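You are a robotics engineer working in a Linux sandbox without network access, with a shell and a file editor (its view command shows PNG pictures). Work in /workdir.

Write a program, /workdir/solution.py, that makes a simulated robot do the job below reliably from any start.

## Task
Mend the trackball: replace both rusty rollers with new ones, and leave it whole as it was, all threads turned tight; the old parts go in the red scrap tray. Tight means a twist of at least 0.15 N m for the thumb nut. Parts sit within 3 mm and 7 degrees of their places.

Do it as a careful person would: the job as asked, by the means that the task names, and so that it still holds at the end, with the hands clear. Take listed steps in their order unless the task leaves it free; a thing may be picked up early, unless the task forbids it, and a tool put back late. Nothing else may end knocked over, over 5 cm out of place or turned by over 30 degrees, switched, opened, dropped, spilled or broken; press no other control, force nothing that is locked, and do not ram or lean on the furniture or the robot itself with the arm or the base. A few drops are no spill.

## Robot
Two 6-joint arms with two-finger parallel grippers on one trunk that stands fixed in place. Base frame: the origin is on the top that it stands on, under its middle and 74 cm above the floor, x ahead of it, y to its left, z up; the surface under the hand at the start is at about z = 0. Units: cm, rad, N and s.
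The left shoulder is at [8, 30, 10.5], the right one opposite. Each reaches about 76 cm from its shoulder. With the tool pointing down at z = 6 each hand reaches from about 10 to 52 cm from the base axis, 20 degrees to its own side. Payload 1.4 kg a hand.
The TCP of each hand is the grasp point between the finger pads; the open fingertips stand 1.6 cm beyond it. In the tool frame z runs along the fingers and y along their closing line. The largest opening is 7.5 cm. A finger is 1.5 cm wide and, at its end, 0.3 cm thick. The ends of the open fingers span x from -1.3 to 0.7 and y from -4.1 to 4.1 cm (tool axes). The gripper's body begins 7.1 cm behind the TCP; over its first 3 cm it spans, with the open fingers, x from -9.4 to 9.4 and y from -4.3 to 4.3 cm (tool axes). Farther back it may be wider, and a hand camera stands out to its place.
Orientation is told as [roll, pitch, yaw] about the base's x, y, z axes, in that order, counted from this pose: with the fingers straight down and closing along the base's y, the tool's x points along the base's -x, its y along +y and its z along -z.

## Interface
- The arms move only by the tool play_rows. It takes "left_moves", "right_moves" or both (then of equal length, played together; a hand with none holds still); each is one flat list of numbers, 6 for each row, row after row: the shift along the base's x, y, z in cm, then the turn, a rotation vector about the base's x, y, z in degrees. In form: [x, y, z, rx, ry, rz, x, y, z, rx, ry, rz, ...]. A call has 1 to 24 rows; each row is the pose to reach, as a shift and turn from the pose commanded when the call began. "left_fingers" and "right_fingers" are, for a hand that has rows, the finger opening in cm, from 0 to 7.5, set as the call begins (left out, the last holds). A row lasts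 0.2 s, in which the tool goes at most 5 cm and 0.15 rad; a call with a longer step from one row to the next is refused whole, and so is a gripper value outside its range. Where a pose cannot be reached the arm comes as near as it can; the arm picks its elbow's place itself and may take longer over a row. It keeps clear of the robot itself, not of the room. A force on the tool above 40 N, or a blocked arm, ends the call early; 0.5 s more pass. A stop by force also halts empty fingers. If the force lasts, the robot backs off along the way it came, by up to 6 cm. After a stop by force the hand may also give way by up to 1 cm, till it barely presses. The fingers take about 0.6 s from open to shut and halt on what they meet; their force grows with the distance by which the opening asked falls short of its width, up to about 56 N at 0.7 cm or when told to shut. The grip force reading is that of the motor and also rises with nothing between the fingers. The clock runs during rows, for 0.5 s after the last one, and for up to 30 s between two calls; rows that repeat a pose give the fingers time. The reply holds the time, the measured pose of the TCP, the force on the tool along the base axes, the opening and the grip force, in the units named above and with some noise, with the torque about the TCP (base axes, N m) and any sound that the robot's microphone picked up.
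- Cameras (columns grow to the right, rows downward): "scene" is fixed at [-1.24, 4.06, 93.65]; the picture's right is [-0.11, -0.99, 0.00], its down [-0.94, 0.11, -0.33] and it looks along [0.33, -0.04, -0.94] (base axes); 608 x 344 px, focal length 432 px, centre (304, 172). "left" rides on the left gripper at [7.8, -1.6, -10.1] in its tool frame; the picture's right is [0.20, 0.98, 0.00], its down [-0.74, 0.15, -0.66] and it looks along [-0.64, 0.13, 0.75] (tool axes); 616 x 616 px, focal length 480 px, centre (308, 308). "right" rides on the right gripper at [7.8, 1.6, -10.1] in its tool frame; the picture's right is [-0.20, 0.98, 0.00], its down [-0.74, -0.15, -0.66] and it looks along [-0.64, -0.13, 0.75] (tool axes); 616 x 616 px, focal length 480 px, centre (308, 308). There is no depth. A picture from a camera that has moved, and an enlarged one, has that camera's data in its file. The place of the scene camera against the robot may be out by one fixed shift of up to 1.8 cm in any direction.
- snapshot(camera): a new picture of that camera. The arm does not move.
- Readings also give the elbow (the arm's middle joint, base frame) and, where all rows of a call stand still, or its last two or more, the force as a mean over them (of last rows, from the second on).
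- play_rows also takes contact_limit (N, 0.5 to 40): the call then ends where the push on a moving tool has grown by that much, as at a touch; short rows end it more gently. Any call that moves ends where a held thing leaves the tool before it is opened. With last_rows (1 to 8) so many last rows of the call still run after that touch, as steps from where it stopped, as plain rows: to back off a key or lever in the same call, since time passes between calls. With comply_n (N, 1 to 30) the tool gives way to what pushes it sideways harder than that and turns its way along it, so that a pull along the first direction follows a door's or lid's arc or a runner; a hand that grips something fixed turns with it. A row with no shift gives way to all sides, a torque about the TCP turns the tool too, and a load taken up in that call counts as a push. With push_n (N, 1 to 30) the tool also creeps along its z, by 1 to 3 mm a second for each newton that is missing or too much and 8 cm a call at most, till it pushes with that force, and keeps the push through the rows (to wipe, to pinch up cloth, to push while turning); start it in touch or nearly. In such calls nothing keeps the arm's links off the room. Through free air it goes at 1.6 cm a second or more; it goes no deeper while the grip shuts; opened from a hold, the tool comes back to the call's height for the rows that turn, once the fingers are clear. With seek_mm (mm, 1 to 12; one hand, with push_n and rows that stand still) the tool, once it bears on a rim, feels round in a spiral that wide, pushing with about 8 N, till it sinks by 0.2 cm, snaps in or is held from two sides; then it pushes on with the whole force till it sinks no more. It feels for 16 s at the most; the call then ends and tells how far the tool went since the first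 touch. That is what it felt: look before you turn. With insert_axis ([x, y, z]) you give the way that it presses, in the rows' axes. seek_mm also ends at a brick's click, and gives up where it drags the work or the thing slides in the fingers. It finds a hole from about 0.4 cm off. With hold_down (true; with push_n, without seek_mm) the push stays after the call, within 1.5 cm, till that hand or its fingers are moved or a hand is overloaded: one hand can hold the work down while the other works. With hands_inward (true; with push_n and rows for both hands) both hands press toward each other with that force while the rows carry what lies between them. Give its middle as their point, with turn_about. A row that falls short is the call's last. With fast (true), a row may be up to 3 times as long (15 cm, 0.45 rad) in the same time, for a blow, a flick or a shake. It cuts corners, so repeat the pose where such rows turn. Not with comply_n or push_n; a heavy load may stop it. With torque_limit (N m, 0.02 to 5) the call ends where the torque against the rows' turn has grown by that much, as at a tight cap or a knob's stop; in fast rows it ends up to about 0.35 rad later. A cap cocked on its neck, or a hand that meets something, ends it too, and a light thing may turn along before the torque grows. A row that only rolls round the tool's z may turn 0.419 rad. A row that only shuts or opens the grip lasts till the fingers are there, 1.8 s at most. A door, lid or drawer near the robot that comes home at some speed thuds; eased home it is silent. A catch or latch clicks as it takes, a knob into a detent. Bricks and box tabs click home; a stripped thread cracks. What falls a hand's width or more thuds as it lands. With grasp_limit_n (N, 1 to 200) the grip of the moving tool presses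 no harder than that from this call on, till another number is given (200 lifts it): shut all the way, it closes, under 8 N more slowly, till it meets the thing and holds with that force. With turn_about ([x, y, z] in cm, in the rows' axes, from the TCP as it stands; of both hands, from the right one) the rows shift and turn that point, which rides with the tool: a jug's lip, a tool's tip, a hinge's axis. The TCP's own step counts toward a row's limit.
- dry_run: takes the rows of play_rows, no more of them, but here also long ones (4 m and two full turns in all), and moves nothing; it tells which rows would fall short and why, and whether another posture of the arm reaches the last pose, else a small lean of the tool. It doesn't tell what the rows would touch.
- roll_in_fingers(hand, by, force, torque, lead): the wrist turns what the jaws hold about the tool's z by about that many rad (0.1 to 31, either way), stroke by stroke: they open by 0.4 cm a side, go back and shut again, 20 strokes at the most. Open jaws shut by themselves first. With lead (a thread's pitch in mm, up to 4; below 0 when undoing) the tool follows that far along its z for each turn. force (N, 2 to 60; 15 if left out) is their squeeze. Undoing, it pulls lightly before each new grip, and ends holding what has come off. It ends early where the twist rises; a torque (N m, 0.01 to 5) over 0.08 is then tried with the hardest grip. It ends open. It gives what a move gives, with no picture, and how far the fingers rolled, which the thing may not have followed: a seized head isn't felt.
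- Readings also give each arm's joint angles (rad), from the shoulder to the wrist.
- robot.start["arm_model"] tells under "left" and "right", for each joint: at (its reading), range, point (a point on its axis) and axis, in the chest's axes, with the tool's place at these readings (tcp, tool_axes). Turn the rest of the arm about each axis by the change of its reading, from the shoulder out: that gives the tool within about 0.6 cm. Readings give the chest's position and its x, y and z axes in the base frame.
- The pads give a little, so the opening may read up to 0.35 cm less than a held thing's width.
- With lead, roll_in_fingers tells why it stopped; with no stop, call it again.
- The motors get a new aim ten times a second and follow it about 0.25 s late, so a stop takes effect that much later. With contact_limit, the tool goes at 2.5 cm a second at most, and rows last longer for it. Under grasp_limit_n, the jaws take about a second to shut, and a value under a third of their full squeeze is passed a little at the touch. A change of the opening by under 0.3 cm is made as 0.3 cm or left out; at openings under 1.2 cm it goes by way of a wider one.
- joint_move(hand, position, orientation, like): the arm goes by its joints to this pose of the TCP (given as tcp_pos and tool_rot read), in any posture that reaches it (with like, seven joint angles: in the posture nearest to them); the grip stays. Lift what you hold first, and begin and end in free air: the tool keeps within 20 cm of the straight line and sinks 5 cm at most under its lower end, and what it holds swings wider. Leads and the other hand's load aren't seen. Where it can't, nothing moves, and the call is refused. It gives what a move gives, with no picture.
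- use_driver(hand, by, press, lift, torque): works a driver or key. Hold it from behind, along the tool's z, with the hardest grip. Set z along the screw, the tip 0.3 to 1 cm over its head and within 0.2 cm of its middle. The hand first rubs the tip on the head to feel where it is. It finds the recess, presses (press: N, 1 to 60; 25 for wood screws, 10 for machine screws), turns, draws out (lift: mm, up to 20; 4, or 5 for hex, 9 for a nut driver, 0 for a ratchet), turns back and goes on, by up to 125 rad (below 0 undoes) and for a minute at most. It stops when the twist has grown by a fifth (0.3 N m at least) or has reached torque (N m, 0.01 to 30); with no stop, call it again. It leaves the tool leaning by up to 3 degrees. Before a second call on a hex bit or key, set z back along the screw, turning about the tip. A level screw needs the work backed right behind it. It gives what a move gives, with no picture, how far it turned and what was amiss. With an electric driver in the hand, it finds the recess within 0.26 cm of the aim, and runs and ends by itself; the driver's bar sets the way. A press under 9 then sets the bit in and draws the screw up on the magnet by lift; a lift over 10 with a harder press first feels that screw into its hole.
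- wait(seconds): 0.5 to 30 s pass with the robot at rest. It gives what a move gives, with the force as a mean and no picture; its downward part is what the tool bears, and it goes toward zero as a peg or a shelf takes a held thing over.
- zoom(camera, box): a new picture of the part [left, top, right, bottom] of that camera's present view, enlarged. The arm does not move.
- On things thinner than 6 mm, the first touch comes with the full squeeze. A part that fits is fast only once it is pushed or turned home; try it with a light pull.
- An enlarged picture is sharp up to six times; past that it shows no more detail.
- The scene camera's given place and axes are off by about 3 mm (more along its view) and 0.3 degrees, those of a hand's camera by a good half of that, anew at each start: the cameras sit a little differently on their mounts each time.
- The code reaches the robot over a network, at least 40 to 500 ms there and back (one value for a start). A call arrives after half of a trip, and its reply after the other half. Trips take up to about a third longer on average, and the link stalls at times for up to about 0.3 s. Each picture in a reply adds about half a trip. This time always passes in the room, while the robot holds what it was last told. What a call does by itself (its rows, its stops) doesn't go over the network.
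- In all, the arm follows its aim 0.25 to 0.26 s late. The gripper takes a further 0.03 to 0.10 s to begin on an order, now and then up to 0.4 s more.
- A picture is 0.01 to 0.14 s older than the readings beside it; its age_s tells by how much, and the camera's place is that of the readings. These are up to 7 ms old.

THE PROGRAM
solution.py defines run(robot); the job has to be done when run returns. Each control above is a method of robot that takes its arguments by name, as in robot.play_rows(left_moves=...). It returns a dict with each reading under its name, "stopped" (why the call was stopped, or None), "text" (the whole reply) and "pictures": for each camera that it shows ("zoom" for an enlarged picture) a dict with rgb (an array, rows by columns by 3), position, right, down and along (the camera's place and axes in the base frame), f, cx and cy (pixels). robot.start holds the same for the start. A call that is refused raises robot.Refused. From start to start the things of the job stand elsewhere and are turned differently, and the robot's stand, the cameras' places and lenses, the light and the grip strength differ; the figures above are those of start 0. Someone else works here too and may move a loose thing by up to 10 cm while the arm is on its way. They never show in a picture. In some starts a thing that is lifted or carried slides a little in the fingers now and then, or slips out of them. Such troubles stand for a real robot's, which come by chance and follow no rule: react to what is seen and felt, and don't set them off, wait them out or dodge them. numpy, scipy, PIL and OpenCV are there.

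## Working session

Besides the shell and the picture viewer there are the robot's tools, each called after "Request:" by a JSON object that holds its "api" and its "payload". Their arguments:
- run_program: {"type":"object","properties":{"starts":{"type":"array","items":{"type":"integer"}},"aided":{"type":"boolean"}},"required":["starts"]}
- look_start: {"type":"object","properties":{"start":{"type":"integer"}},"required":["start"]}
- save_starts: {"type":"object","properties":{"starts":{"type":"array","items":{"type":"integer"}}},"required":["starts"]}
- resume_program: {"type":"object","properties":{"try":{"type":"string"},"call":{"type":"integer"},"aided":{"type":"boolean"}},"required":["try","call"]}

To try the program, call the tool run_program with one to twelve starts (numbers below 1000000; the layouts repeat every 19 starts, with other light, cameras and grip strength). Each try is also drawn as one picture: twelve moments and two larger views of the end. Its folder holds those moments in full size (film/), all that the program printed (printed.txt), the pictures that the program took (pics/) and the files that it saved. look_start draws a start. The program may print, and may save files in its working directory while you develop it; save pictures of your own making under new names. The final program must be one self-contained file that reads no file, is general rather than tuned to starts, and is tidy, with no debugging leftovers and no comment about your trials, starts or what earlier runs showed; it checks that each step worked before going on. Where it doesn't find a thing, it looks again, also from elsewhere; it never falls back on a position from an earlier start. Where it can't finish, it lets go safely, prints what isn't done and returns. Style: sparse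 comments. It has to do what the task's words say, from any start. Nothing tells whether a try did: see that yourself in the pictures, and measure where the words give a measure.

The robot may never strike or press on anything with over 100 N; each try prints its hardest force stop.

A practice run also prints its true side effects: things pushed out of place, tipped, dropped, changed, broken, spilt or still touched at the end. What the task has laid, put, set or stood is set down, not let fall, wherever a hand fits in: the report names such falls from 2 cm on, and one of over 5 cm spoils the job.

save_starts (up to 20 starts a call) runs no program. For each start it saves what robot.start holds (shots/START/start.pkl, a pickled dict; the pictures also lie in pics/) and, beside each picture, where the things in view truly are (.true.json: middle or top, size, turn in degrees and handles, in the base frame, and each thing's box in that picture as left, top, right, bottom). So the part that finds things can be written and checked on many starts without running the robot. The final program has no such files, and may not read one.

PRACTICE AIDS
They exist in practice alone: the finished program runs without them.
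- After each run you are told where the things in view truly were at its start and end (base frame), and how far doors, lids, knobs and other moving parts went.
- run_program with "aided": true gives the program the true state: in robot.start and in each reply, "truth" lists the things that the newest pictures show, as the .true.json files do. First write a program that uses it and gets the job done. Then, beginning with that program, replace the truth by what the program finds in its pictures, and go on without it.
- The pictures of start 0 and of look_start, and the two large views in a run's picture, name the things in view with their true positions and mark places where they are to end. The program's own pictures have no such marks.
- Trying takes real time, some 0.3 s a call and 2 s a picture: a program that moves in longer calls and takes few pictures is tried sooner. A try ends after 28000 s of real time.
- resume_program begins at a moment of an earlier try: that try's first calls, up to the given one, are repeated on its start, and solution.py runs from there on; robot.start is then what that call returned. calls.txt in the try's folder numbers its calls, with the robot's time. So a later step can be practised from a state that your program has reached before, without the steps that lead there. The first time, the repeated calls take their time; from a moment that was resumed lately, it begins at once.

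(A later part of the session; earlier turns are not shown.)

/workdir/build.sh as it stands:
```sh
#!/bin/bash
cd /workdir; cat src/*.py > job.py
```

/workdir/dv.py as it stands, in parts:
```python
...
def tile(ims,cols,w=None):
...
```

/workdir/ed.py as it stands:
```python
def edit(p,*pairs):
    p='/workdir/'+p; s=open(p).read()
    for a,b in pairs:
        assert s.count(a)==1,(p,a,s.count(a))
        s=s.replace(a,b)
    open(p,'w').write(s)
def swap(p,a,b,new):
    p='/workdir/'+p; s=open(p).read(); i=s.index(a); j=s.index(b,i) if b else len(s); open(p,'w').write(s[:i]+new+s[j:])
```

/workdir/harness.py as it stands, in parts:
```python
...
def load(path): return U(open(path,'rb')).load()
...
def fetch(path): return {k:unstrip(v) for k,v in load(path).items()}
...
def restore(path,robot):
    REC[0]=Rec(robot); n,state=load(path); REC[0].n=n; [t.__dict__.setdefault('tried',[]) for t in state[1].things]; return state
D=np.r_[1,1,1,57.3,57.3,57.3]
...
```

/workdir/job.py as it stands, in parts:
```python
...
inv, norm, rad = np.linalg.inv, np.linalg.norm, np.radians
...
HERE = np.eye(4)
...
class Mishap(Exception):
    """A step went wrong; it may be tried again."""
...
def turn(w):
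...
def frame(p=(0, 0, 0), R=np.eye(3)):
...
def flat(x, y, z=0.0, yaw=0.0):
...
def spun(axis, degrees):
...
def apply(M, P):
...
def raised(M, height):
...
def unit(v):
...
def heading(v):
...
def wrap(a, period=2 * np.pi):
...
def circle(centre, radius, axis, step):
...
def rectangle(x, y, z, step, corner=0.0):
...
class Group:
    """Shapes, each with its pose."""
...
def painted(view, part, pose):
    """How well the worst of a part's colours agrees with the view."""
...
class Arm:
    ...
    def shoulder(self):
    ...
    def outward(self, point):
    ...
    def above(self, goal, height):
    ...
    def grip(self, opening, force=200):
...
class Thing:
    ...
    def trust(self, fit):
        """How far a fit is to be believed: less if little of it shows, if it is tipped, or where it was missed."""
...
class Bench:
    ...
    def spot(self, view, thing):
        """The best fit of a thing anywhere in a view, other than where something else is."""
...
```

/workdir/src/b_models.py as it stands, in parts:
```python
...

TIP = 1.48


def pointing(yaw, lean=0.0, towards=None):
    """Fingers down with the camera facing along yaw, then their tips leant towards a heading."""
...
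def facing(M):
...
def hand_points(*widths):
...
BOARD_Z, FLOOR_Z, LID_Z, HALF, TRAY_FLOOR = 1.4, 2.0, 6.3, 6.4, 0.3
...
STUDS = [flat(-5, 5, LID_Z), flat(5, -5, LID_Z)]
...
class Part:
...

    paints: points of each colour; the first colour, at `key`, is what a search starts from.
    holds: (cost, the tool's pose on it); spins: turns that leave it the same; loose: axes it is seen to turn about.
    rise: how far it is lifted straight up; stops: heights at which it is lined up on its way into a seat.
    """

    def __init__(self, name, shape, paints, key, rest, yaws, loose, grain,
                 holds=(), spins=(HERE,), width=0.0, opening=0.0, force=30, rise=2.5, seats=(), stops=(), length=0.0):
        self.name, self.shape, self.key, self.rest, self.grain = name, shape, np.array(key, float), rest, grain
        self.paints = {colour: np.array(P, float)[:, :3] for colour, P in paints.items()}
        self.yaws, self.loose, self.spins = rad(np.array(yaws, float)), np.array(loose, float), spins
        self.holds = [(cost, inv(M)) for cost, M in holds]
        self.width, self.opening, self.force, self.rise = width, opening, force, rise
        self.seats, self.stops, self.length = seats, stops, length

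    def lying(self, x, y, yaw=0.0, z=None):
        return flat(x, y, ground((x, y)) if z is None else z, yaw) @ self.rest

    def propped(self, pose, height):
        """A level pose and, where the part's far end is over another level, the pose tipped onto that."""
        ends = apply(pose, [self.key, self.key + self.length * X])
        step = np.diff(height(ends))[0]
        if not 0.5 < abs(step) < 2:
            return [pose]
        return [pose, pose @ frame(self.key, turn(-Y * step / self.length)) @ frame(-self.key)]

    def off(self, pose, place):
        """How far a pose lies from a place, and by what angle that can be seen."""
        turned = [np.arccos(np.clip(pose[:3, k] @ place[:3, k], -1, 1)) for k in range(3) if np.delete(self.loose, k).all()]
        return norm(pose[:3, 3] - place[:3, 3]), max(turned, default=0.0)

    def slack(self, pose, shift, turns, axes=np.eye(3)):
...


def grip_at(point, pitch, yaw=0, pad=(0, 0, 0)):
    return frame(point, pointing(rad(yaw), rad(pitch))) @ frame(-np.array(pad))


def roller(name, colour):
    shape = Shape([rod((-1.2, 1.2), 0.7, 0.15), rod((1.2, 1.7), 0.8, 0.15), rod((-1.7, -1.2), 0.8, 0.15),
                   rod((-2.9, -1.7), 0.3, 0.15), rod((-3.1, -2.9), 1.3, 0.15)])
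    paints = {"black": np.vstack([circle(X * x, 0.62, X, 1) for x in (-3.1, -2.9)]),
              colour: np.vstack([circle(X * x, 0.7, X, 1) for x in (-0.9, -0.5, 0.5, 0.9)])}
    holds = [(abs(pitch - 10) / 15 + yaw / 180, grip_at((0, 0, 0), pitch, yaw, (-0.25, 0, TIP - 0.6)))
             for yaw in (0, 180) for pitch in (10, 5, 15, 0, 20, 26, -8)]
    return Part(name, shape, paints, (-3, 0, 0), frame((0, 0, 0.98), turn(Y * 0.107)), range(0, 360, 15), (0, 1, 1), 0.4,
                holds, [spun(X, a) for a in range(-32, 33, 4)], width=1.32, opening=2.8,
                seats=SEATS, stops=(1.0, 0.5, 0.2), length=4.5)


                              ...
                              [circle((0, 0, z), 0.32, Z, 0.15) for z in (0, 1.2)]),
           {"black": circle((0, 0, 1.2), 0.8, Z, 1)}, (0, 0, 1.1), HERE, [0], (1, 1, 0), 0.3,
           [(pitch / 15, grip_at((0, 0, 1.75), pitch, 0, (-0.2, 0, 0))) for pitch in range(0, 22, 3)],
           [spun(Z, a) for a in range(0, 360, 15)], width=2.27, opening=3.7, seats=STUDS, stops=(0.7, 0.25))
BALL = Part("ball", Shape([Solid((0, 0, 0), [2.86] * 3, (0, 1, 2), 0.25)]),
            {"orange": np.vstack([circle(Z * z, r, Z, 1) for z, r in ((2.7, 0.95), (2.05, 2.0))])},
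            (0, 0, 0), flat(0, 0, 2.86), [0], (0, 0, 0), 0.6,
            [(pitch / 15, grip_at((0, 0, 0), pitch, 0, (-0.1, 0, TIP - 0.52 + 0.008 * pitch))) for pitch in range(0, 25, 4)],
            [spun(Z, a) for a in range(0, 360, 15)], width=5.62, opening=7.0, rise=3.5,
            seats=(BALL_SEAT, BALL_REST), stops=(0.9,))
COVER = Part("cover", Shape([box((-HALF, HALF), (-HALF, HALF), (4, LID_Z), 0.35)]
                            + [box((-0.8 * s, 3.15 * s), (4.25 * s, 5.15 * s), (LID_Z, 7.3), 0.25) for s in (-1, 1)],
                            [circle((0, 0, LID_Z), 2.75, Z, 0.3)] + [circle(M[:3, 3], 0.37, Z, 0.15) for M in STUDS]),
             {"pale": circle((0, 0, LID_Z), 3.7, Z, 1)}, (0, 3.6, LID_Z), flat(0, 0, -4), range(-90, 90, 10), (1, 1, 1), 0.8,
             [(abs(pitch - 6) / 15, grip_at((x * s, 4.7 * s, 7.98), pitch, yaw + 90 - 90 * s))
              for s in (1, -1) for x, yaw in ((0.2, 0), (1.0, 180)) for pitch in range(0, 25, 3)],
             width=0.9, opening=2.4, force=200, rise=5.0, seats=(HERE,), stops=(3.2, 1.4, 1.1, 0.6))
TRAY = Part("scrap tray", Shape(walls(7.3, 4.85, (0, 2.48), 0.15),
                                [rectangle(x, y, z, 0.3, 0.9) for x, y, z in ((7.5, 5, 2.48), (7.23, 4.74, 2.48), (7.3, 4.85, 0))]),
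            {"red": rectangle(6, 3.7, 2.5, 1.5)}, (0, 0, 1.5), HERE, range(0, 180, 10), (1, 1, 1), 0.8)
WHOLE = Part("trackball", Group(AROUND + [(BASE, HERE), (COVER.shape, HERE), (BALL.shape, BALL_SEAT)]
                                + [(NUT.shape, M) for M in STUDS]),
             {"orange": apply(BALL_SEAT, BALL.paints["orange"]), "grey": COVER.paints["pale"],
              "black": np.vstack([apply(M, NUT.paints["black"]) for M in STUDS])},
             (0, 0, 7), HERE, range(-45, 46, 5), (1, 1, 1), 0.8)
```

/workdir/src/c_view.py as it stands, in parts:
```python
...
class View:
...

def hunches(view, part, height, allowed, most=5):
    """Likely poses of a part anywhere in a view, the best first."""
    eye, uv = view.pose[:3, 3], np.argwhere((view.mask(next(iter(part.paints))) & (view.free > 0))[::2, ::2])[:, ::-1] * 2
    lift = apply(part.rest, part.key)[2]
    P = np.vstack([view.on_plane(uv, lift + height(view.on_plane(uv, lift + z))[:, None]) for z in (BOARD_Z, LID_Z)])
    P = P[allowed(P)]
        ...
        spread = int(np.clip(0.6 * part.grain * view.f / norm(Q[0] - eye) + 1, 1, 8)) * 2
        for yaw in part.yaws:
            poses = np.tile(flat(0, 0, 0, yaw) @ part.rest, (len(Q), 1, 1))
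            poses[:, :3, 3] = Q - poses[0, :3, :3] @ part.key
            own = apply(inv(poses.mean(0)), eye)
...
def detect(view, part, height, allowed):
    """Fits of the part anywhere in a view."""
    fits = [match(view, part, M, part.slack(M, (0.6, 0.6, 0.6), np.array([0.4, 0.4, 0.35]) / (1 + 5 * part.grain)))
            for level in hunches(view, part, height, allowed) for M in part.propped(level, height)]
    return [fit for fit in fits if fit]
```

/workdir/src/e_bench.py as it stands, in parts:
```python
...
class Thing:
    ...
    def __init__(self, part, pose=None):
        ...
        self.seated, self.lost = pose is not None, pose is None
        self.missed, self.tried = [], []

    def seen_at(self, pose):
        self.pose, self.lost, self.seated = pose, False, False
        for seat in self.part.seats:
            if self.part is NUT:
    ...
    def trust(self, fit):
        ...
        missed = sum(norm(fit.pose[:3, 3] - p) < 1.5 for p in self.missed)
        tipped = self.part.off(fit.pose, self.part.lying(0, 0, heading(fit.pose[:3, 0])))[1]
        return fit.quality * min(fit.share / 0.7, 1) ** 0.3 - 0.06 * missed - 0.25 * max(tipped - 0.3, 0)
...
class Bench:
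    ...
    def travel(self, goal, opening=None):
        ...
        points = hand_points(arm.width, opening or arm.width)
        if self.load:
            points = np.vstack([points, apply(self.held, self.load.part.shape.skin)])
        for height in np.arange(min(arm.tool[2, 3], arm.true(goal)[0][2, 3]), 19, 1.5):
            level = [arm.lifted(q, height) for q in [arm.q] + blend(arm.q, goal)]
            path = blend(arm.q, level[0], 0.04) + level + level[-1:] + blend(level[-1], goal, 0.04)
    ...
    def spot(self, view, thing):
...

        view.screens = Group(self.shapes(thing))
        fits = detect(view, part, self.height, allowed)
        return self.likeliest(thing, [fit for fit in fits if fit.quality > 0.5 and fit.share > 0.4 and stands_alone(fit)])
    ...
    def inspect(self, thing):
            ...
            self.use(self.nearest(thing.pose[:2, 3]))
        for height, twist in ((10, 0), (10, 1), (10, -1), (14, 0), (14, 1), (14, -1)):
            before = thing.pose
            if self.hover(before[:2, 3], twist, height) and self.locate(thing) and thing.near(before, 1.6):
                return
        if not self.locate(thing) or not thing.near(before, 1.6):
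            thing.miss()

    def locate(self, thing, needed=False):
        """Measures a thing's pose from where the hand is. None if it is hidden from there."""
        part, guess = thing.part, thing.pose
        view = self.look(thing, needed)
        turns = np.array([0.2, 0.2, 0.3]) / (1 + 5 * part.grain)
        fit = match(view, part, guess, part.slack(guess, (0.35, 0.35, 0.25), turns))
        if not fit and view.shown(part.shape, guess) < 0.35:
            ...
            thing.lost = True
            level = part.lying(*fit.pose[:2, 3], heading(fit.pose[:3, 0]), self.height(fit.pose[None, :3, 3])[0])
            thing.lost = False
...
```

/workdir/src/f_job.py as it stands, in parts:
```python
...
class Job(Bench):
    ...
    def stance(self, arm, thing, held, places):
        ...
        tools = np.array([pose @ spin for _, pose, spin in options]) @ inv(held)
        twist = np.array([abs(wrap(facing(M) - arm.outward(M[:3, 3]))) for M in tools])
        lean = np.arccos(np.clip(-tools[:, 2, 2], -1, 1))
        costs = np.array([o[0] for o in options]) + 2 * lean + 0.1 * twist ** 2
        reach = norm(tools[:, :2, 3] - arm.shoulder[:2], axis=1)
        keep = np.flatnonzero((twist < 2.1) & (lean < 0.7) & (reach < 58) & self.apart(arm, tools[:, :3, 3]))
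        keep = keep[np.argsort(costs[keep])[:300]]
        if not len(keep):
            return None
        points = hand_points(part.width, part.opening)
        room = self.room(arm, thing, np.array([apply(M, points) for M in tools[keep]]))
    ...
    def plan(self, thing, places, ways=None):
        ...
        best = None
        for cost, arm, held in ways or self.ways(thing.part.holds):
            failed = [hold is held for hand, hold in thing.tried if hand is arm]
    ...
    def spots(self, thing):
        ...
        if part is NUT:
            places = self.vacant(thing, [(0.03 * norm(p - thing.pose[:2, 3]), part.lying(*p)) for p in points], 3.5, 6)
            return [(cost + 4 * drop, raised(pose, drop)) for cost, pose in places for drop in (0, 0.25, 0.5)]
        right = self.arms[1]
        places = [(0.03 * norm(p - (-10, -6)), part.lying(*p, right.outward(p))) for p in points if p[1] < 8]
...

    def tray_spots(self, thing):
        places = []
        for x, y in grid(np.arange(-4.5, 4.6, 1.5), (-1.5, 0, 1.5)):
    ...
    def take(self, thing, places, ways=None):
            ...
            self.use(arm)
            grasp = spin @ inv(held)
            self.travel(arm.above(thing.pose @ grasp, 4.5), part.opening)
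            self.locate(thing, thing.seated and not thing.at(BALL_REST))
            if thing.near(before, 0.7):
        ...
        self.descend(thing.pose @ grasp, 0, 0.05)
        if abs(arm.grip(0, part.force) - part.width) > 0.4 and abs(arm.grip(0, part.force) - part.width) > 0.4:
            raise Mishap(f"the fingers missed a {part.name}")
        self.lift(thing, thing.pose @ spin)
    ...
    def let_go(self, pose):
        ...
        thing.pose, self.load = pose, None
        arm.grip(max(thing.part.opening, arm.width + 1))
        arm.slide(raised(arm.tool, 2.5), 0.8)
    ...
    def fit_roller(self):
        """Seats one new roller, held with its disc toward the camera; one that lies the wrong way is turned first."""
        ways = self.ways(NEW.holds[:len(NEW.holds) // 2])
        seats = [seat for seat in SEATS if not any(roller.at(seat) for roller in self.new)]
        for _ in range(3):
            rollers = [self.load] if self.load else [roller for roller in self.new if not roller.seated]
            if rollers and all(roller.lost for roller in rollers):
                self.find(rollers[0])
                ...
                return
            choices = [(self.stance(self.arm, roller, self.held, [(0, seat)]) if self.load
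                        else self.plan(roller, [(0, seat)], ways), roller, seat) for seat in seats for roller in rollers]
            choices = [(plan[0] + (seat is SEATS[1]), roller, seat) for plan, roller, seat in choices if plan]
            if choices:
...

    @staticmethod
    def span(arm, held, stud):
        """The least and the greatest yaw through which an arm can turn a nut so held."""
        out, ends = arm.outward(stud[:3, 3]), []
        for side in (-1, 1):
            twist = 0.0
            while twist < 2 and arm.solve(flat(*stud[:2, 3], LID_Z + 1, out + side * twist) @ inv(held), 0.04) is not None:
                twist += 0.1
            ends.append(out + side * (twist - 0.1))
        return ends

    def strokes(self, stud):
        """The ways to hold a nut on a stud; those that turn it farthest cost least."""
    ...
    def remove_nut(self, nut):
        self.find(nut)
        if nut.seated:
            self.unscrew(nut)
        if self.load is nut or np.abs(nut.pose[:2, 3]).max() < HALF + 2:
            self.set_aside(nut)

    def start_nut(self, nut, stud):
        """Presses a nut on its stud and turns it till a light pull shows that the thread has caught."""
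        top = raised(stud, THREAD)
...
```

```bash
cd /workdir && cp -r src old/src_before_flip && cat > /tmp/e4.py <<'E'
import sys; sys.path.insert(0,'/workdir')
from ed import edit
edit('src/b_models.py',
('TIP = 1.48\n','TIP, SPARE = 1.48, 1.45\n'),
('''    paints: points of each colour; the first colour, at `key`, is what a search starts from.
    holds: (cost, the tool's pose on it); spins: turns that leave it the same; loose: axes it is seen to turn about.
    rise: how far it is lifted straight up; stops: heights at which it is lined up on its way into a seat.
    """

    def __init__(self, name, shape, paints, key, rest, yaws, loose, grain,
                 holds=(), spins=(HERE,), width=0.0, opening=0.0, force=30, rise=2.5, seats=(), stops=(), length=0.0):
        self.name, self.shape, self.key, self.rest, self.grain = name, shape, np.array(key, float), rest, grain
        self.paints = {colour: np.array(P, float)[:, :3] for colour, P in paints.items()}
        self.yaws, self.loose, self.spins = rad(np.array(yaws, float)), np.array(loose, float), spins
        self.holds = [(cost, inv(M)) for cost, M in holds]
        self.width, self.opening, self.force, self.rise = width, opening, force, rise
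        self.seats, self.stops, self.length = seats, stops, length

    def lying(self, x, y, yaw=0.0, z=None):
        return flat(x, y, ground((x, y)) if z is None else z, yaw) @ self.rest
''','''    paints: points of each colour; the first colour, at `key`, is what a search starts from.
    lies: (a pose in which it rests, the yaws to search), the usual one first; loose: axes it is seen to turn about.
    holds: (cost, its pose in the hand); spins: turns that leave it the same.
    rise: how far it is lifted straight up; stops: heights at which it is lined up on its way into a seat.
    """

    def __init__(self, name, shape, paints, key, lies, loose, grain,
                 holds=(), spins=(HERE,), width=0.0, length=0.0, force=30, rise=2.5, seats=(), stops=()):
        self.name, self.shape, self.key, self.grain = name, shape, np.array(key, float), grain
        self.paints = {colour: np.array(P, float)[:, :3] for colour, P in paints.items()}
        self.lies, self.rest, self.loose = lies, lies[0][0], np.array(loose, float)
        self.holds, self.spins, self.force, self.rise = holds, spins, force, rise
        self.width, self.length, self.opening = width, length, width + SPARE
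        self.seats, self.stops = seats, stops

    def across(self, held):
        """The width that the fingers close on."""
        return self.length if self.length and abs(held[1, 0]) > 0.7 else self.width

    def lying(self, x, y, yaw=0.0, z=None):
        return flat(x, y, ground((x, y)) if z is None else z, yaw) @ self.rest

    def levelled(self, pose, z=0.0):
        """The nearest pose in which it rests on a level at a height."""
        k = 0 if self.length else 2
        tilts = [np.arccos(rest[2, k]) - np.arccos(np.clip(pose[2, k], -1, 1)) for rest, _ in self.lies]
        best = np.argmin(np.abs(tilts))
        upright = turn(tilts[best] * unit(np.cross(Z, pose[:3, k]))) @ pose[:3, :3]
        return frame((*pose[:2, 3], z + self.lies[best][0][2, 3]), upright)
'''),
('''def grip_at(point, pitch, yaw=0, pad=(0, 0, 0)):
    return frame(point, pointing(rad(yaw), rad(pitch))) @ frame(-np.array(pad))
''','''def grip_at(point, pitch, yaw=0, pad=(0, 0, 0)):
    """A part's pose in the hand when a point of it lies at a point between the pads."""
    return frame(pad) @ inv(frame(point, pointing(rad(yaw), rad(pitch))))


def roller_holds(cost, x, yaws, pitches):
    return [(cost + abs(pitch - 10) / 15, grip_at((x, 0, 0), pitch, yaw, (-0.25, 0, TIP - 0.6)))
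            for yaw in yaws for pitch in pitches]


SEATING_HOLDS = roller_holds(0, 0, [0], (10, 5, 15, 0, 20, 26, -8))
ROLLER_HOLDS = (SEATING_HOLDS + roller_holds(1, 0, [180], (10, 5, 15, 0, 20, 26, -8))
                + roller_holds(2, 1.2, (0, 180), (10, 0, 20)) + roller_holds(2, -1.2, (0, 180), (10, 0, 20))
                + roller_holds(2.5, -0.7, (90, -90), [10]))
'''),
('''    holds = [(abs(pitch - 10) / 15 + yaw / 180, grip_at((0, 0, 0), pitch, yaw, (-0.25, 0, TIP - 0.6)))
             for yaw in (0, 180) for pitch in (10, 5, 15, 0, 20, 26, -8)]
    return Part(name, shape, paints, (-3, 0, 0), frame((0, 0, 0.98), turn(Y * 0.107)), range(0, 360, 15), (0, 1, 1), 0.4,
                holds, [spun(X, a) for a in range(-32, 33, 4)], width=1.32, opening=2.8,
                seats=SEATS, stops=(1.0, 0.5, 0.2), length=4.5)
''','''    return Part(name, shape, paints, (-3, 0, 0), [(frame((0, 0, 0.98), turn(Y * 0.107)), range(0, 360, 15))],
                (0, 1, 1), 0.4, ROLLER_HOLDS, [spun(X, a) for a in range(-32, 33, 4)], width=1.32, length=4.7,
                seats=SEATS, stops=(1.0, 0.5, 0.2))
'''),
('''           {"black": circle((0, 0, 1.2), 0.8, Z, 1)}, (0, 0, 1.1), HERE, [0], (1, 1, 0), 0.3,
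''','''           {"black": np.vstack([circle(Z * z, 0.85, Z, 1) for z in (0.32, 1.2)] + [circle(0.76 * Z, 1.22, Z, 1)])},
           (0, 0, 0.9), [(HERE, [0]), (flat(0, 0, 1.228) @ spun(Y, 90), range(0, 180, 15)),
                         (flat(0, 0, 1.2) @ spun(Y, 180), [0])], (1, 1, 0), 0.3,
'''),
('''width=2.27, opening=3.7, seats=STUDS, stops=(0.7, 0.25))
''','''width=2.27, seats=STUDS, stops=(0.7, 0.25))
OVERTURNED = flat(0, 0, 1.52) @ spun(Y, 180)
TIPPING_HOLDS = [(cost, grip_at((0, 0, 0.76), pitch, 0, (x, 0, TIP - depth))) for pitch in range(0, 360, 10)
                 for cost, x, depth in ((0, 0, 0.7), (0.2, 0, 0.25), (0.4, 0.45, 0.15), (0.4, -0.45, 0.15))]
'''),
('(0, 0, 0), flat(0, 0, 2.86), [0], (0, 0, 0), 0.6,','(0, 0, 0), [(flat(0, 0, 2.86), [0])], (0, 0, 0), 0.6,'),
('''            [(pitch / 15, grip_at((0, 0, 0), pitch, 0, (-0.1, 0, TIP - 0.52 + 0.008 * pitch))) for pitch in range(0, 25, 4)],
            [spun(Z, a) for a in range(0, 360, 15)], width=5.62, opening=7.0, rise=3.5,
            seats=(BALL_SEAT, BALL_REST), stops=(0.9,))
''','''            [(pitch / 15, grip_at((0, 0, 0), pitch, 0, (-0.1, 0, TIP - 0.52 + 0.008 * pitch)))
             for pitch in range(0, 25, 4)],
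            [spun(Z, a) for a in range(0, 360, 15)], width=5.62, rise=3.5, seats=(BALL_SEAT, BALL_REST), stops=(0.9,))
'''),
('''(0, 3.6, LID_Z), flat(0, 0, -4), range(-90, 90, 10), (1, 1, 1), 0.8,
''','''(0, 3.6, LID_Z),
             [(flat(0, 0, -4), range(-90, 90, 10))], (1, 1, 1), 0.8,
'''),
('width=0.9, opening=2.4, force=200','width=0.9, force=200'),
('''                                [rectangle(x, y, z, 0.3, 0.9) for x, y, z in ((7.5, 5, 2.48), (7.23, 4.74, 2.48), (7.3, 4.85, 0))]),
''','''                                [rectangle(x, y, z, 0.3, 0.9)
                                 for x, y, z in ((7.5, 5, 2.48), (7.23, 4.74, 2.48), (7.3, 4.85, 0))]),
'''),
('(0, 0, 1.5), HERE, range(0, 180, 10), (1, 1, 1), 0.8)','(0, 0, 1.5), [(HERE, range(0, 180, 10))], (1, 1, 1), 0.8)'),
('''apply(M, NUT.paints["black"]) for M in STUDS])},
             (0, 0, 7), HERE, range(-45, 46, 5), (1, 1, 1), 0.8)''','''apply(M, circle(1.2 * Z, 0.8, Z, 1)[:, :3]) for M in STUDS])},
             (0, 0, 7), [(HERE, range(-45, 46, 5))], (1, 1, 1), 0.8)'''))
edit('src/c_view.py',
('''def hunches(view, part, height, allowed, most=5):
    """Likely poses of a part anywhere in a view, the best first."""
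    eye, uv = view.pose[:3, 3], np.argwhere((view.mask(next(iter(part.paints))) & (view.free > 0))[::2, ::2])[:, ::-1] * 2
    lift = apply(part.rest, part.key)[2]
''','''def hunches(view, part, rest, yaws, height, allowed, most=5):
    """Likely poses of a part that rests in a given way anywhere in a view, the best first."""
    uv = np.argwhere((view.mask(next(iter(part.paints))) & (view.free > 0))[::2, ::2])[:, ::-1] * 2
    eye, lift = view.pose[:3, 3], apply(rest, part.key)[2]
'''),
('''        for yaw in part.yaws:
            poses = np.tile(flat(0, 0, 0, yaw) @ part.rest, (len(Q), 1, 1))
''','''        for yaw in yaws:
            poses = np.tile(spun(Z, yaw) @ rest, (len(Q), 1, 1))
'''),
('''    fits = [match(view, part, M, part.slack(M, (0.6, 0.6, 0.6), np.array([0.4, 0.4, 0.35]) / (1 + 5 * part.grain)))
            for level in hunches(view, part, height, allowed) for M in part.propped(level, height)]
''','''    turns = np.array([0.4, 0.4, 0.35]) / (1 + 5 * part.grain)
    fits = [match(view, part, M, part.slack(M, (0.6, 0.6, 0.6), turns)) for lie in part.lies
            for level in hunches(view, part, *lie, height, allowed) for M in part.propped(level, height)]
'''))
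edit('src/e_bench.py',
('''        self.missed, self.tried = [], []

    def seen_at(self, pose):
        self.pose, self.lost, self.seated = pose, False, False
''','''        self.missed, self.tried, self.fallen = [], [], False

    def seen_at(self, pose):
        self.pose, self.lost, self.seated = pose, False, False
        self.fallen = self.part is NUT and pose[2, 2] < 0.8
'''),
('self.part.lying(0, 0, heading(fit.pose[:3, 0])))[1]','self.part.levelled(fit.pose))[1]'),
('''        view.screens = Group(self.shapes(thing))
        fits = detect(''','''        view.screens = Group(self.shapes(thing) + [LEAFLET])
        fits = detect('''),
('''        for height, twist in ((10, 0), (10, 1), (10, -1), (14, 0), (14, 1), (14, -1)):
            before = thing.pose
            if self.hover(before[:2, 3], twist, height) and self.locate(thing) and thing.near(before, 1.6):
                return
        if not self.locate(thing) or not thing.near(before, 1.6):
            thing.miss()
''','''        for height, twist in ((10, 0), (10, 1), (10, -1), (14, 0), (14, 1), (14, -1)):
            if self.hover(thing.pose[:2, 3], twist, height) and self.confirm(thing):
                return
        if not self.confirm(thing):
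            thing.miss()

    def confirm(self, thing):
        before, fit = thing.pose, self.locate(thing)
        return fit and fit.share > 0.45 and thing.near(before, 1.6)
'''),
('''            thing.miss()
        thing.seen_at(fit.pose)
''','''            thing.miss()
        if part is NUT:
            # only its hub tells which way up a nut is
            other = match(view, NUT, fit.pose @ OVERTURNED, NUT.slack(fit.pose, [0.2] * 3, [0.05] * 3))
            if other and other.count * (other.quality - 0.3) > fit.count * (fit.quality - 0.3) + 4:
                fit = other
        thing.seen_at(fit.pose)
'''),
('''part.lying(*fit.pose[:2, 3], heading(fit.pose[:3, 0]), self.height(fit.pose[None, :3, 3])[0])''','''part.levelled(fit.pose, self.height(fit.pose[None, :3, 3])[0])'''))
edit('src/f_job.py',
('''        twist = np.array([abs(wrap(facing(M) - arm.outward(M[:3, 3]))) for M in tools])
''','''        out = tools[:, :2, 3] - arm.shoulder[:2]
        twist = np.abs(wrap(facing(tools.transpose(1, 2, 0)) - heading(out.T)))
'''),
('''        reach = norm(tools[:, :2, 3] - arm.shoulder[:2], axis=1)
        keep = np.flatnonzero((twist < 2.1) & (lean < 0.7) & (reach < 58) & self.apart(arm, tools[:, :3, 3]))
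''','''        within = (twist < 2.1) & (lean < 0.75) & (norm(out, axis=1) < 58)
        keep = np.flatnonzero(within & self.apart(arm, tools[:, :3, 3]))
'''),
('points = hand_points(part.width, part.opening)','points = hand_points(part.across(held), part.across(held) + SPARE)'),
('ways or self.ways(thing.part.holds):','ways or self.ways(TIPPING_HOLDS if thing.fallen else thing.part.holds):'),
('''            places = self.vacant(thing, [(0.03 * norm(p - thing.pose[:2, 3]), part.lying(*p)) for p in points], 3.5, 6)
            return [(cost + 4 * drop, raised(pose, drop)) for cost, pose in places for drop in (0, 0.25, 0.5)]
''','''            places = [(0.03 * norm(p - thing.pose[:2, 3]), part.lying(*p)) for p in points]
            if thing.fallen:
                return self.tipped(self.vacant(thing, places, 7, 4))
            return [(cost + 4 * drop, raised(pose, drop))
                    for cost, pose in self.vacant(thing, places, 3.5, 6) for drop in (0, 0.25, 0.5)]
'''),
('''    def tray_spots(self, thing):
''','''    @staticmethod
    def tipped(places):
        """Ways to stand a fallen nut at places: from 40 degrees it drops upright, from 100 onto its rim."""
        out = []
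        for extra, tilt in ((0, 0), (0.6, 40), (3, 90), (3.5, 100), (9, 180)):
            pose = spun(Y, tilt) @ flat(0, 0, -0.76)
            pose = raised(pose, -apply(pose, NUT.shape.skin)[:, 2].min())
            out += [(cost + extra, place @ spun(Z, yaw) @ pose) for cost, place in places for yaw in range(0, 360, 20)]
        return out

    def tray_spots(self, thing):
'''),
('''            grasp = spin @ inv(held)
            self.travel(arm.above(thing.pose @ grasp, 4.5), part.opening)
''','''            grasp, width = spin @ inv(held), part.across(held)
            self.travel(arm.above(thing.pose @ grasp, 4.5), width + SPARE)
'''),
('''        if abs(arm.grip(0, part.force) - part.width) > 0.4 and abs(arm.grip(0, part.force) - part.width) > 0.4:
''','''        if all(abs(arm.grip(0, part.force) - width) > 0.4 for _ in range(2)):
'''),
('arm.grip(max(thing.part.opening, arm.width + 1))','arm.grip(arm.width + SPARE)'),
('''        ways = self.ways(NEW.holds[:len(NEW.holds) // 2])
        seats = [seat for seat in SEATS if not any(roller.at(seat) for roller in self.new)]
        for _ in range(3):
            rollers = [self.load] if self.load else [roller for roller in self.new if not roller.seated]
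''','''        ways = self.ways(SEATING_HOLDS)
        seats = [seat for seat in SEATS if not any(roller.at(seat) for roller in self.new)]
        if self.load:
            self.set_aside(self.load)
        for _ in range(3):
            rollers = [roller for roller in self.new if not roller.seated]
'''),
('''            choices = [(self.stance(self.arm, roller, self.held, [(0, seat)]) if self.load
                        else self.plan(roller, [(0, seat)], ways), roller, seat) for seat in seats for roller in rollers]
''','''            choices = [(self.plan(roller, [(0, seat)], ways), roller, seat) for seat in seats for roller in rollers]
'''),
('''        self.find(nut)
        if not nut.seated:
''','''        self.find(nut)
        for _ in range(5):
            if nut.fallen:
                self.set_aside(nut)
        if nut.fallen:
            raise Mishap("a fallen nut can't be stood upright")
        if not nut.seated:
'''),
('''        if self.load:
            self.recover(keep=False)
        self.rest()
''','''        if self.arm:
            self.recover(keep=False)
        self.rest()
'''))
E
python /tmp/e4.py && ./build.sh && python -c "import job"; grep -l "jams" runs/0{29,33,34,35}*/printed.txt; grep -B14 -A12 "jams" $(grep -l "jams" runs/0{29,33,34,35}*/trace.txt) | cut -c1-170; for r in 029 033 034 035; do grep -c "stopped on its way down" runs/${r}_*/printed.txt | grep -v ":0"; done
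```

```text
runs/035_start103/printed.txt
#672    settle z8.30 [0.27 0.15 -0.01] -> [0.03 -0.02 0.09 -0.3 -0.3 -0.2] n2 F[-2.4, 1.1, -1.2] T[0.01, -0.01, 0.0] w3.65 g0
#673    wind -3.78 [-0.03 -0.08 -0.03 -0.1 0.1 1.1] F[5.4, -7.6, 2.6] T[0.15, 0.14, 0.1] w2.31 g20
#677    settle z8.24 [0.19 0.25 0.05] -> [0.01 0.01 0.10 0.1 -0.5 -0.4] n2 F[-6.3, 3.6, -2.9] T[0.05, -0.1, -0.06] w3.72 g0
#678    grip (0,) (4.77 -5.31 8.15 y65 l1) F[-2.0, 1.8, 0.4] T[-0.12, -0.1, -0.05] w2.34 g53
#680    wind -3.48 [-0.10 -0.10 -0.01 0.2 -0.2 1.3] F[3.5, -4.0, 1.1] T[-0.17, -0.22, 0.1] w2.34 g53
#684    twist_home False [0.08, 0.09, 0.1, 0.1] (5.19 -4.90 8.14 y-151 l0) F[2.5, -3.4, 1.4] T[-0.39, -0.26, 0.1] w2.34 g53
#689    settle z8.19 [0.28 0.32 0.04] -> [-0.02 0.05 0.13 0.4 -0.5 -0.6] n3 F[-0.4, 1.1, -0.8] T[-0.01, -0.05, -0.07] w3.74 g0
#690    grip (0,) (4.86 -5.16 8.07 y66 l1) F[2.7, -1.2, 2.0] T[0.06, 0.0, -0.07] w2.33 g53
#692 !! play_rows stopped in row 10 (left hand): the torque grew by the amount asked; the commanded pose is now the measured one stopped in row 10 (left hand): the torque
#692    wind -2.60 [-0.14 -0.24 -0.12 -0.3 0.1 52.4] F[-2.5, 4.6, 0.4] T[-0.02, 0.27, -0.15] w2.31 g53
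#705    twist_home True [0.21, 0.21, 0.22, 0.26, 0.21, 0.26, 0.23, 0.27, 0.28, 0.3, 0.33, 0.31, 0.35] (5.06 -4.95 8.05 y-139 l0) F[1.1, -2.6, 0.5] T[-0.48, -0.56, 0.35] w
#706    grip (0,) (4.92 -5.01 8.01 y-138 l0) F[-3.5, 4.5, -0.5] T[-0.24, -0.36, -0.19] w2.31 g53
#707    grip (3.7,) (4.84 -5.00 8.06 y-138 l0) F[-2.7, 2.4, -0.7] T[0.03, 0.04, -0.04] w3.72 g0
#709   gauge 0.096 -> 0.246 case 0.59/209[0.02 0.10 -0.05 0.2 0.0 0.1] ar 0.64/297[0.01 0.01 0.01 -0.1 0.0 0.1]
#709 MISHAP Mishap: a nut jams above the cover
#709 RECOVER {'keep': True}
#710    grip (4.92,) (5.09 -5.20 11.17 y-136 l1) F[-2.8, 3.9, -2.5] T[-0.01, -0.02, -0.03] w4.91 g0
#712   travel left (4.88 -5.05 11.12 y-43 l1) 5.7s
#713   gauge 0.246 -> 0.071 case 0.70/97[-0.08 -0.03 -0.05 0.1 0.1 -0.1] ar -
#717    settle z9.32 [0.05 0.19 -0.15] -> [0.04 0.11 0.09 -0.1 -0.1 -0.2] n3 F[0.8, -0.5, -0.2] T[0.06, 0.03, 0.06] w3.72 g0
#718    settle z8.12 [-0.01 0.11 0.06] -> [-0.01 0.11 0.06 -0.1 -0.0 -0.4] n0 F[6.8, -6.3, 2.4] T[0.05, 0.06, -0.03] w3.72 g0
#723    settle z8.12 [0.05 0.40 -0.01] -> [0.05 0.12 0.07 -0.0 0.2 -0.3] n3 F[4.1, -3.3, 2.0] T[-0.03, 0.06, 0.03] w3.72 g0
#724    grip (0,) (4.85 -5.40 8.03 y66 l0) F[-1.1, 2.6, 0.3] T[0.1, -0.07, -0.04] w2.24 g53
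#725 !! play_rows stopped in row 4 (left hand): the torque grew by the amount asked; the commanded pose is now the measured one stopped in row 4 (left hand): the torque g
#725    wind -0.17 [0.01 -0.14 -0.08 -0.2 0.4 -168.7] F[3.3, -2.4, 2.6] T[-0.3, -0.28, -0.11] w2.24 g53
#738    twist_home False [0.08, 0.13, 0.06, 0.14, 0.08, 0.12, 0.19, 0.13, 0.15, 0.1, 0.12, 0.11, 0.12] (4.58 -5.07 8.01 y-2 l0) F[-7.5, 4.0, -0.3] T[0.07, -0.18, 0.12] w2
#740    settle z8.12 [0.02 -0.07 0.04] -> [0.02 -0.07 0.04 -0.4 0.1 -0.4] n0 F[6.0, -4.7, 2.1] T[0.06, 0.02, -0.09] w3.71 g0
runs/029_start72/printed.txt:8
runs/033_start76/printed.txt:1
runs/033_start83/printed.txt:1
runs/034_start76/printed.txt:1
runs/034_start88/printed.txt:6
```

```bash
cd /workdir && sed -i "s/\[t.__dict__.setdefault('tried',\[\]) for t in state\[1\].things\]/[t.__dict__.setdefault('fallen',False) for t in state[1].things]/" harness.py && cat > t19.py <<'E'
from harness import *
from job import *
import glob,re,copy
old=copy.copy(NUT); old.paints={'black':circle((0,0,1.2),0.8,Z,1)[:,:3]}
R=[]
for r in sorted(glob.glob('runs/03[45]_start*')):
    for f in sorted(glob.glob(r+'/k*_[lg]*.pkl'))[::3]:
        d=fetch(f); v=d['view']; sh,M=d['items'][0]
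        if sh is NUT.shape: R.append((painted(v,old,M),painted(v,NUT,M)))
R=np.array(R); print(len(R),np.percentile(R,[0,1,5,50],axis=0).T)
E
python t19.py; cat > t20.py <<'E'
from harness import *
from job import *
import glob,re
for run,lo,truth in (('039_start46',100,None),('041_start52',138,(9.1,-8.3)),('040_start48',110,(2.7,-8)),('040_start55',108,(-0.4,-8.6)),('040_start53',105,(-2.9,-13.5)),('040_start39',108,(4.2,-8.2))):
    n,(k,j)=load('runs/%s/cp_07.pkl'%run); [t.__dict__.setdefault('fallen',False) for t in j.things]
    nut=j.nuts[1]; nut.lost=True; nut.missed=[]; out=[]
    for f in sorted(glob.glob('runs/%s/k*_spot*.pkl'%run)):
        c=int(os.path.basename(f)[1:5])
        if not lo<=c<lo+60 or len(out)>=12: continue
        t0=time.time(); o=j.spot(fetch(f)['view'],nut)
        out.append('%d:%s'%(c,o and '%.2f(%.1f %.1f %.1f t%.0f)'%(nut.trust(o),*apply(o.pose,0.76*Z),np.degrees(np.arccos(np.clip(o.pose[2,2],-1,1))))))
    print(run,truth,'%.1fs'%(time.time()-t0),' '.join(out))
E
python t20.py; grep "^f " runs/039_start46/printed.txt
```

```text
359 [[0.56 1.   1.   1.  ]
 [0.67 0.91 0.95 1.  ]]
039_start46 None 2.6s 110:0.62(1.5 -13.5 2.6 t90) 112:0.60(1.4 -13.5 2.8 t91) 114:0.72(1.5 -13.5 2.6 t91) 121:0.71(1.6 -13.6 2.6 t92)
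041_start52 (9.1, -8.3) 3.4s 143:0.68(9.0 -8.3 2.6 t90) 145:0.57(8.9 -8.4 2.9 t87) 147:0.75(9.0 -8.3 2.7 t91) 154:None 154:0.64(9.0 -8.4 2.7 t90) 154:0.69(-3.0 -6.0 2.7 t90) 154:0.65(9.1 -8.4 2.6 t90) 154:0.54(-1.5 34.3 2.1 t1) 154:0.54(2.3 35.4 2.7 t92) 156:0.55(11.5 -30.9 2.5 t88) 159:0.69(14.8 -28.5 2.3 t41)
040_start48 (2.7, -8) 2.7s 115:0.61(2.9 -8.2 2.0 t29) 118:0.59(7.9 -31.0 2.7 t99)
040_start55 (-0.4, -8.6) 3.0s 113:0.63(1.3 -7.8 3.1 t105) 115:None 117:None 124:0.62(5.5 -7.4 2.5 t98) 126:None
040_start53 (-2.9, -13.5) 2.4s 111:0.75(-2.8 -13.4 1.9 t179) 114:0.53(11.4 -31.0 2.7 t95) 117:0.54(11.3 -31.1 2.8 t95) 119:0.58(6.9 -1.2 2.6 t89) 121:None 128:0.73(-2.9 -13.5 1.9 t180)
040_start39 (4.2, -8.2) 2.3s 114:0.62(4.2 -8.2 2.3 t1) 127:0.71(-0.5 -23.5 2.4 t90) 132:0.70(4.3 -8.2 2.1 t1) 143:0.70(-0.6 -22.5 2.4 t90) 148:0.70(4.3 -8.2 2.2 t1) 159:None 164:0.73(4.3 -8.2 2.1 t1) 166:0.72(3.4 -5.9 2.9 t78)
f 0.34 {((26.3, 12.6, 6.9), 0), ((32.9, -5.8, 2.5), 90)} (1.56 -14.01 1.43 y0) False
```

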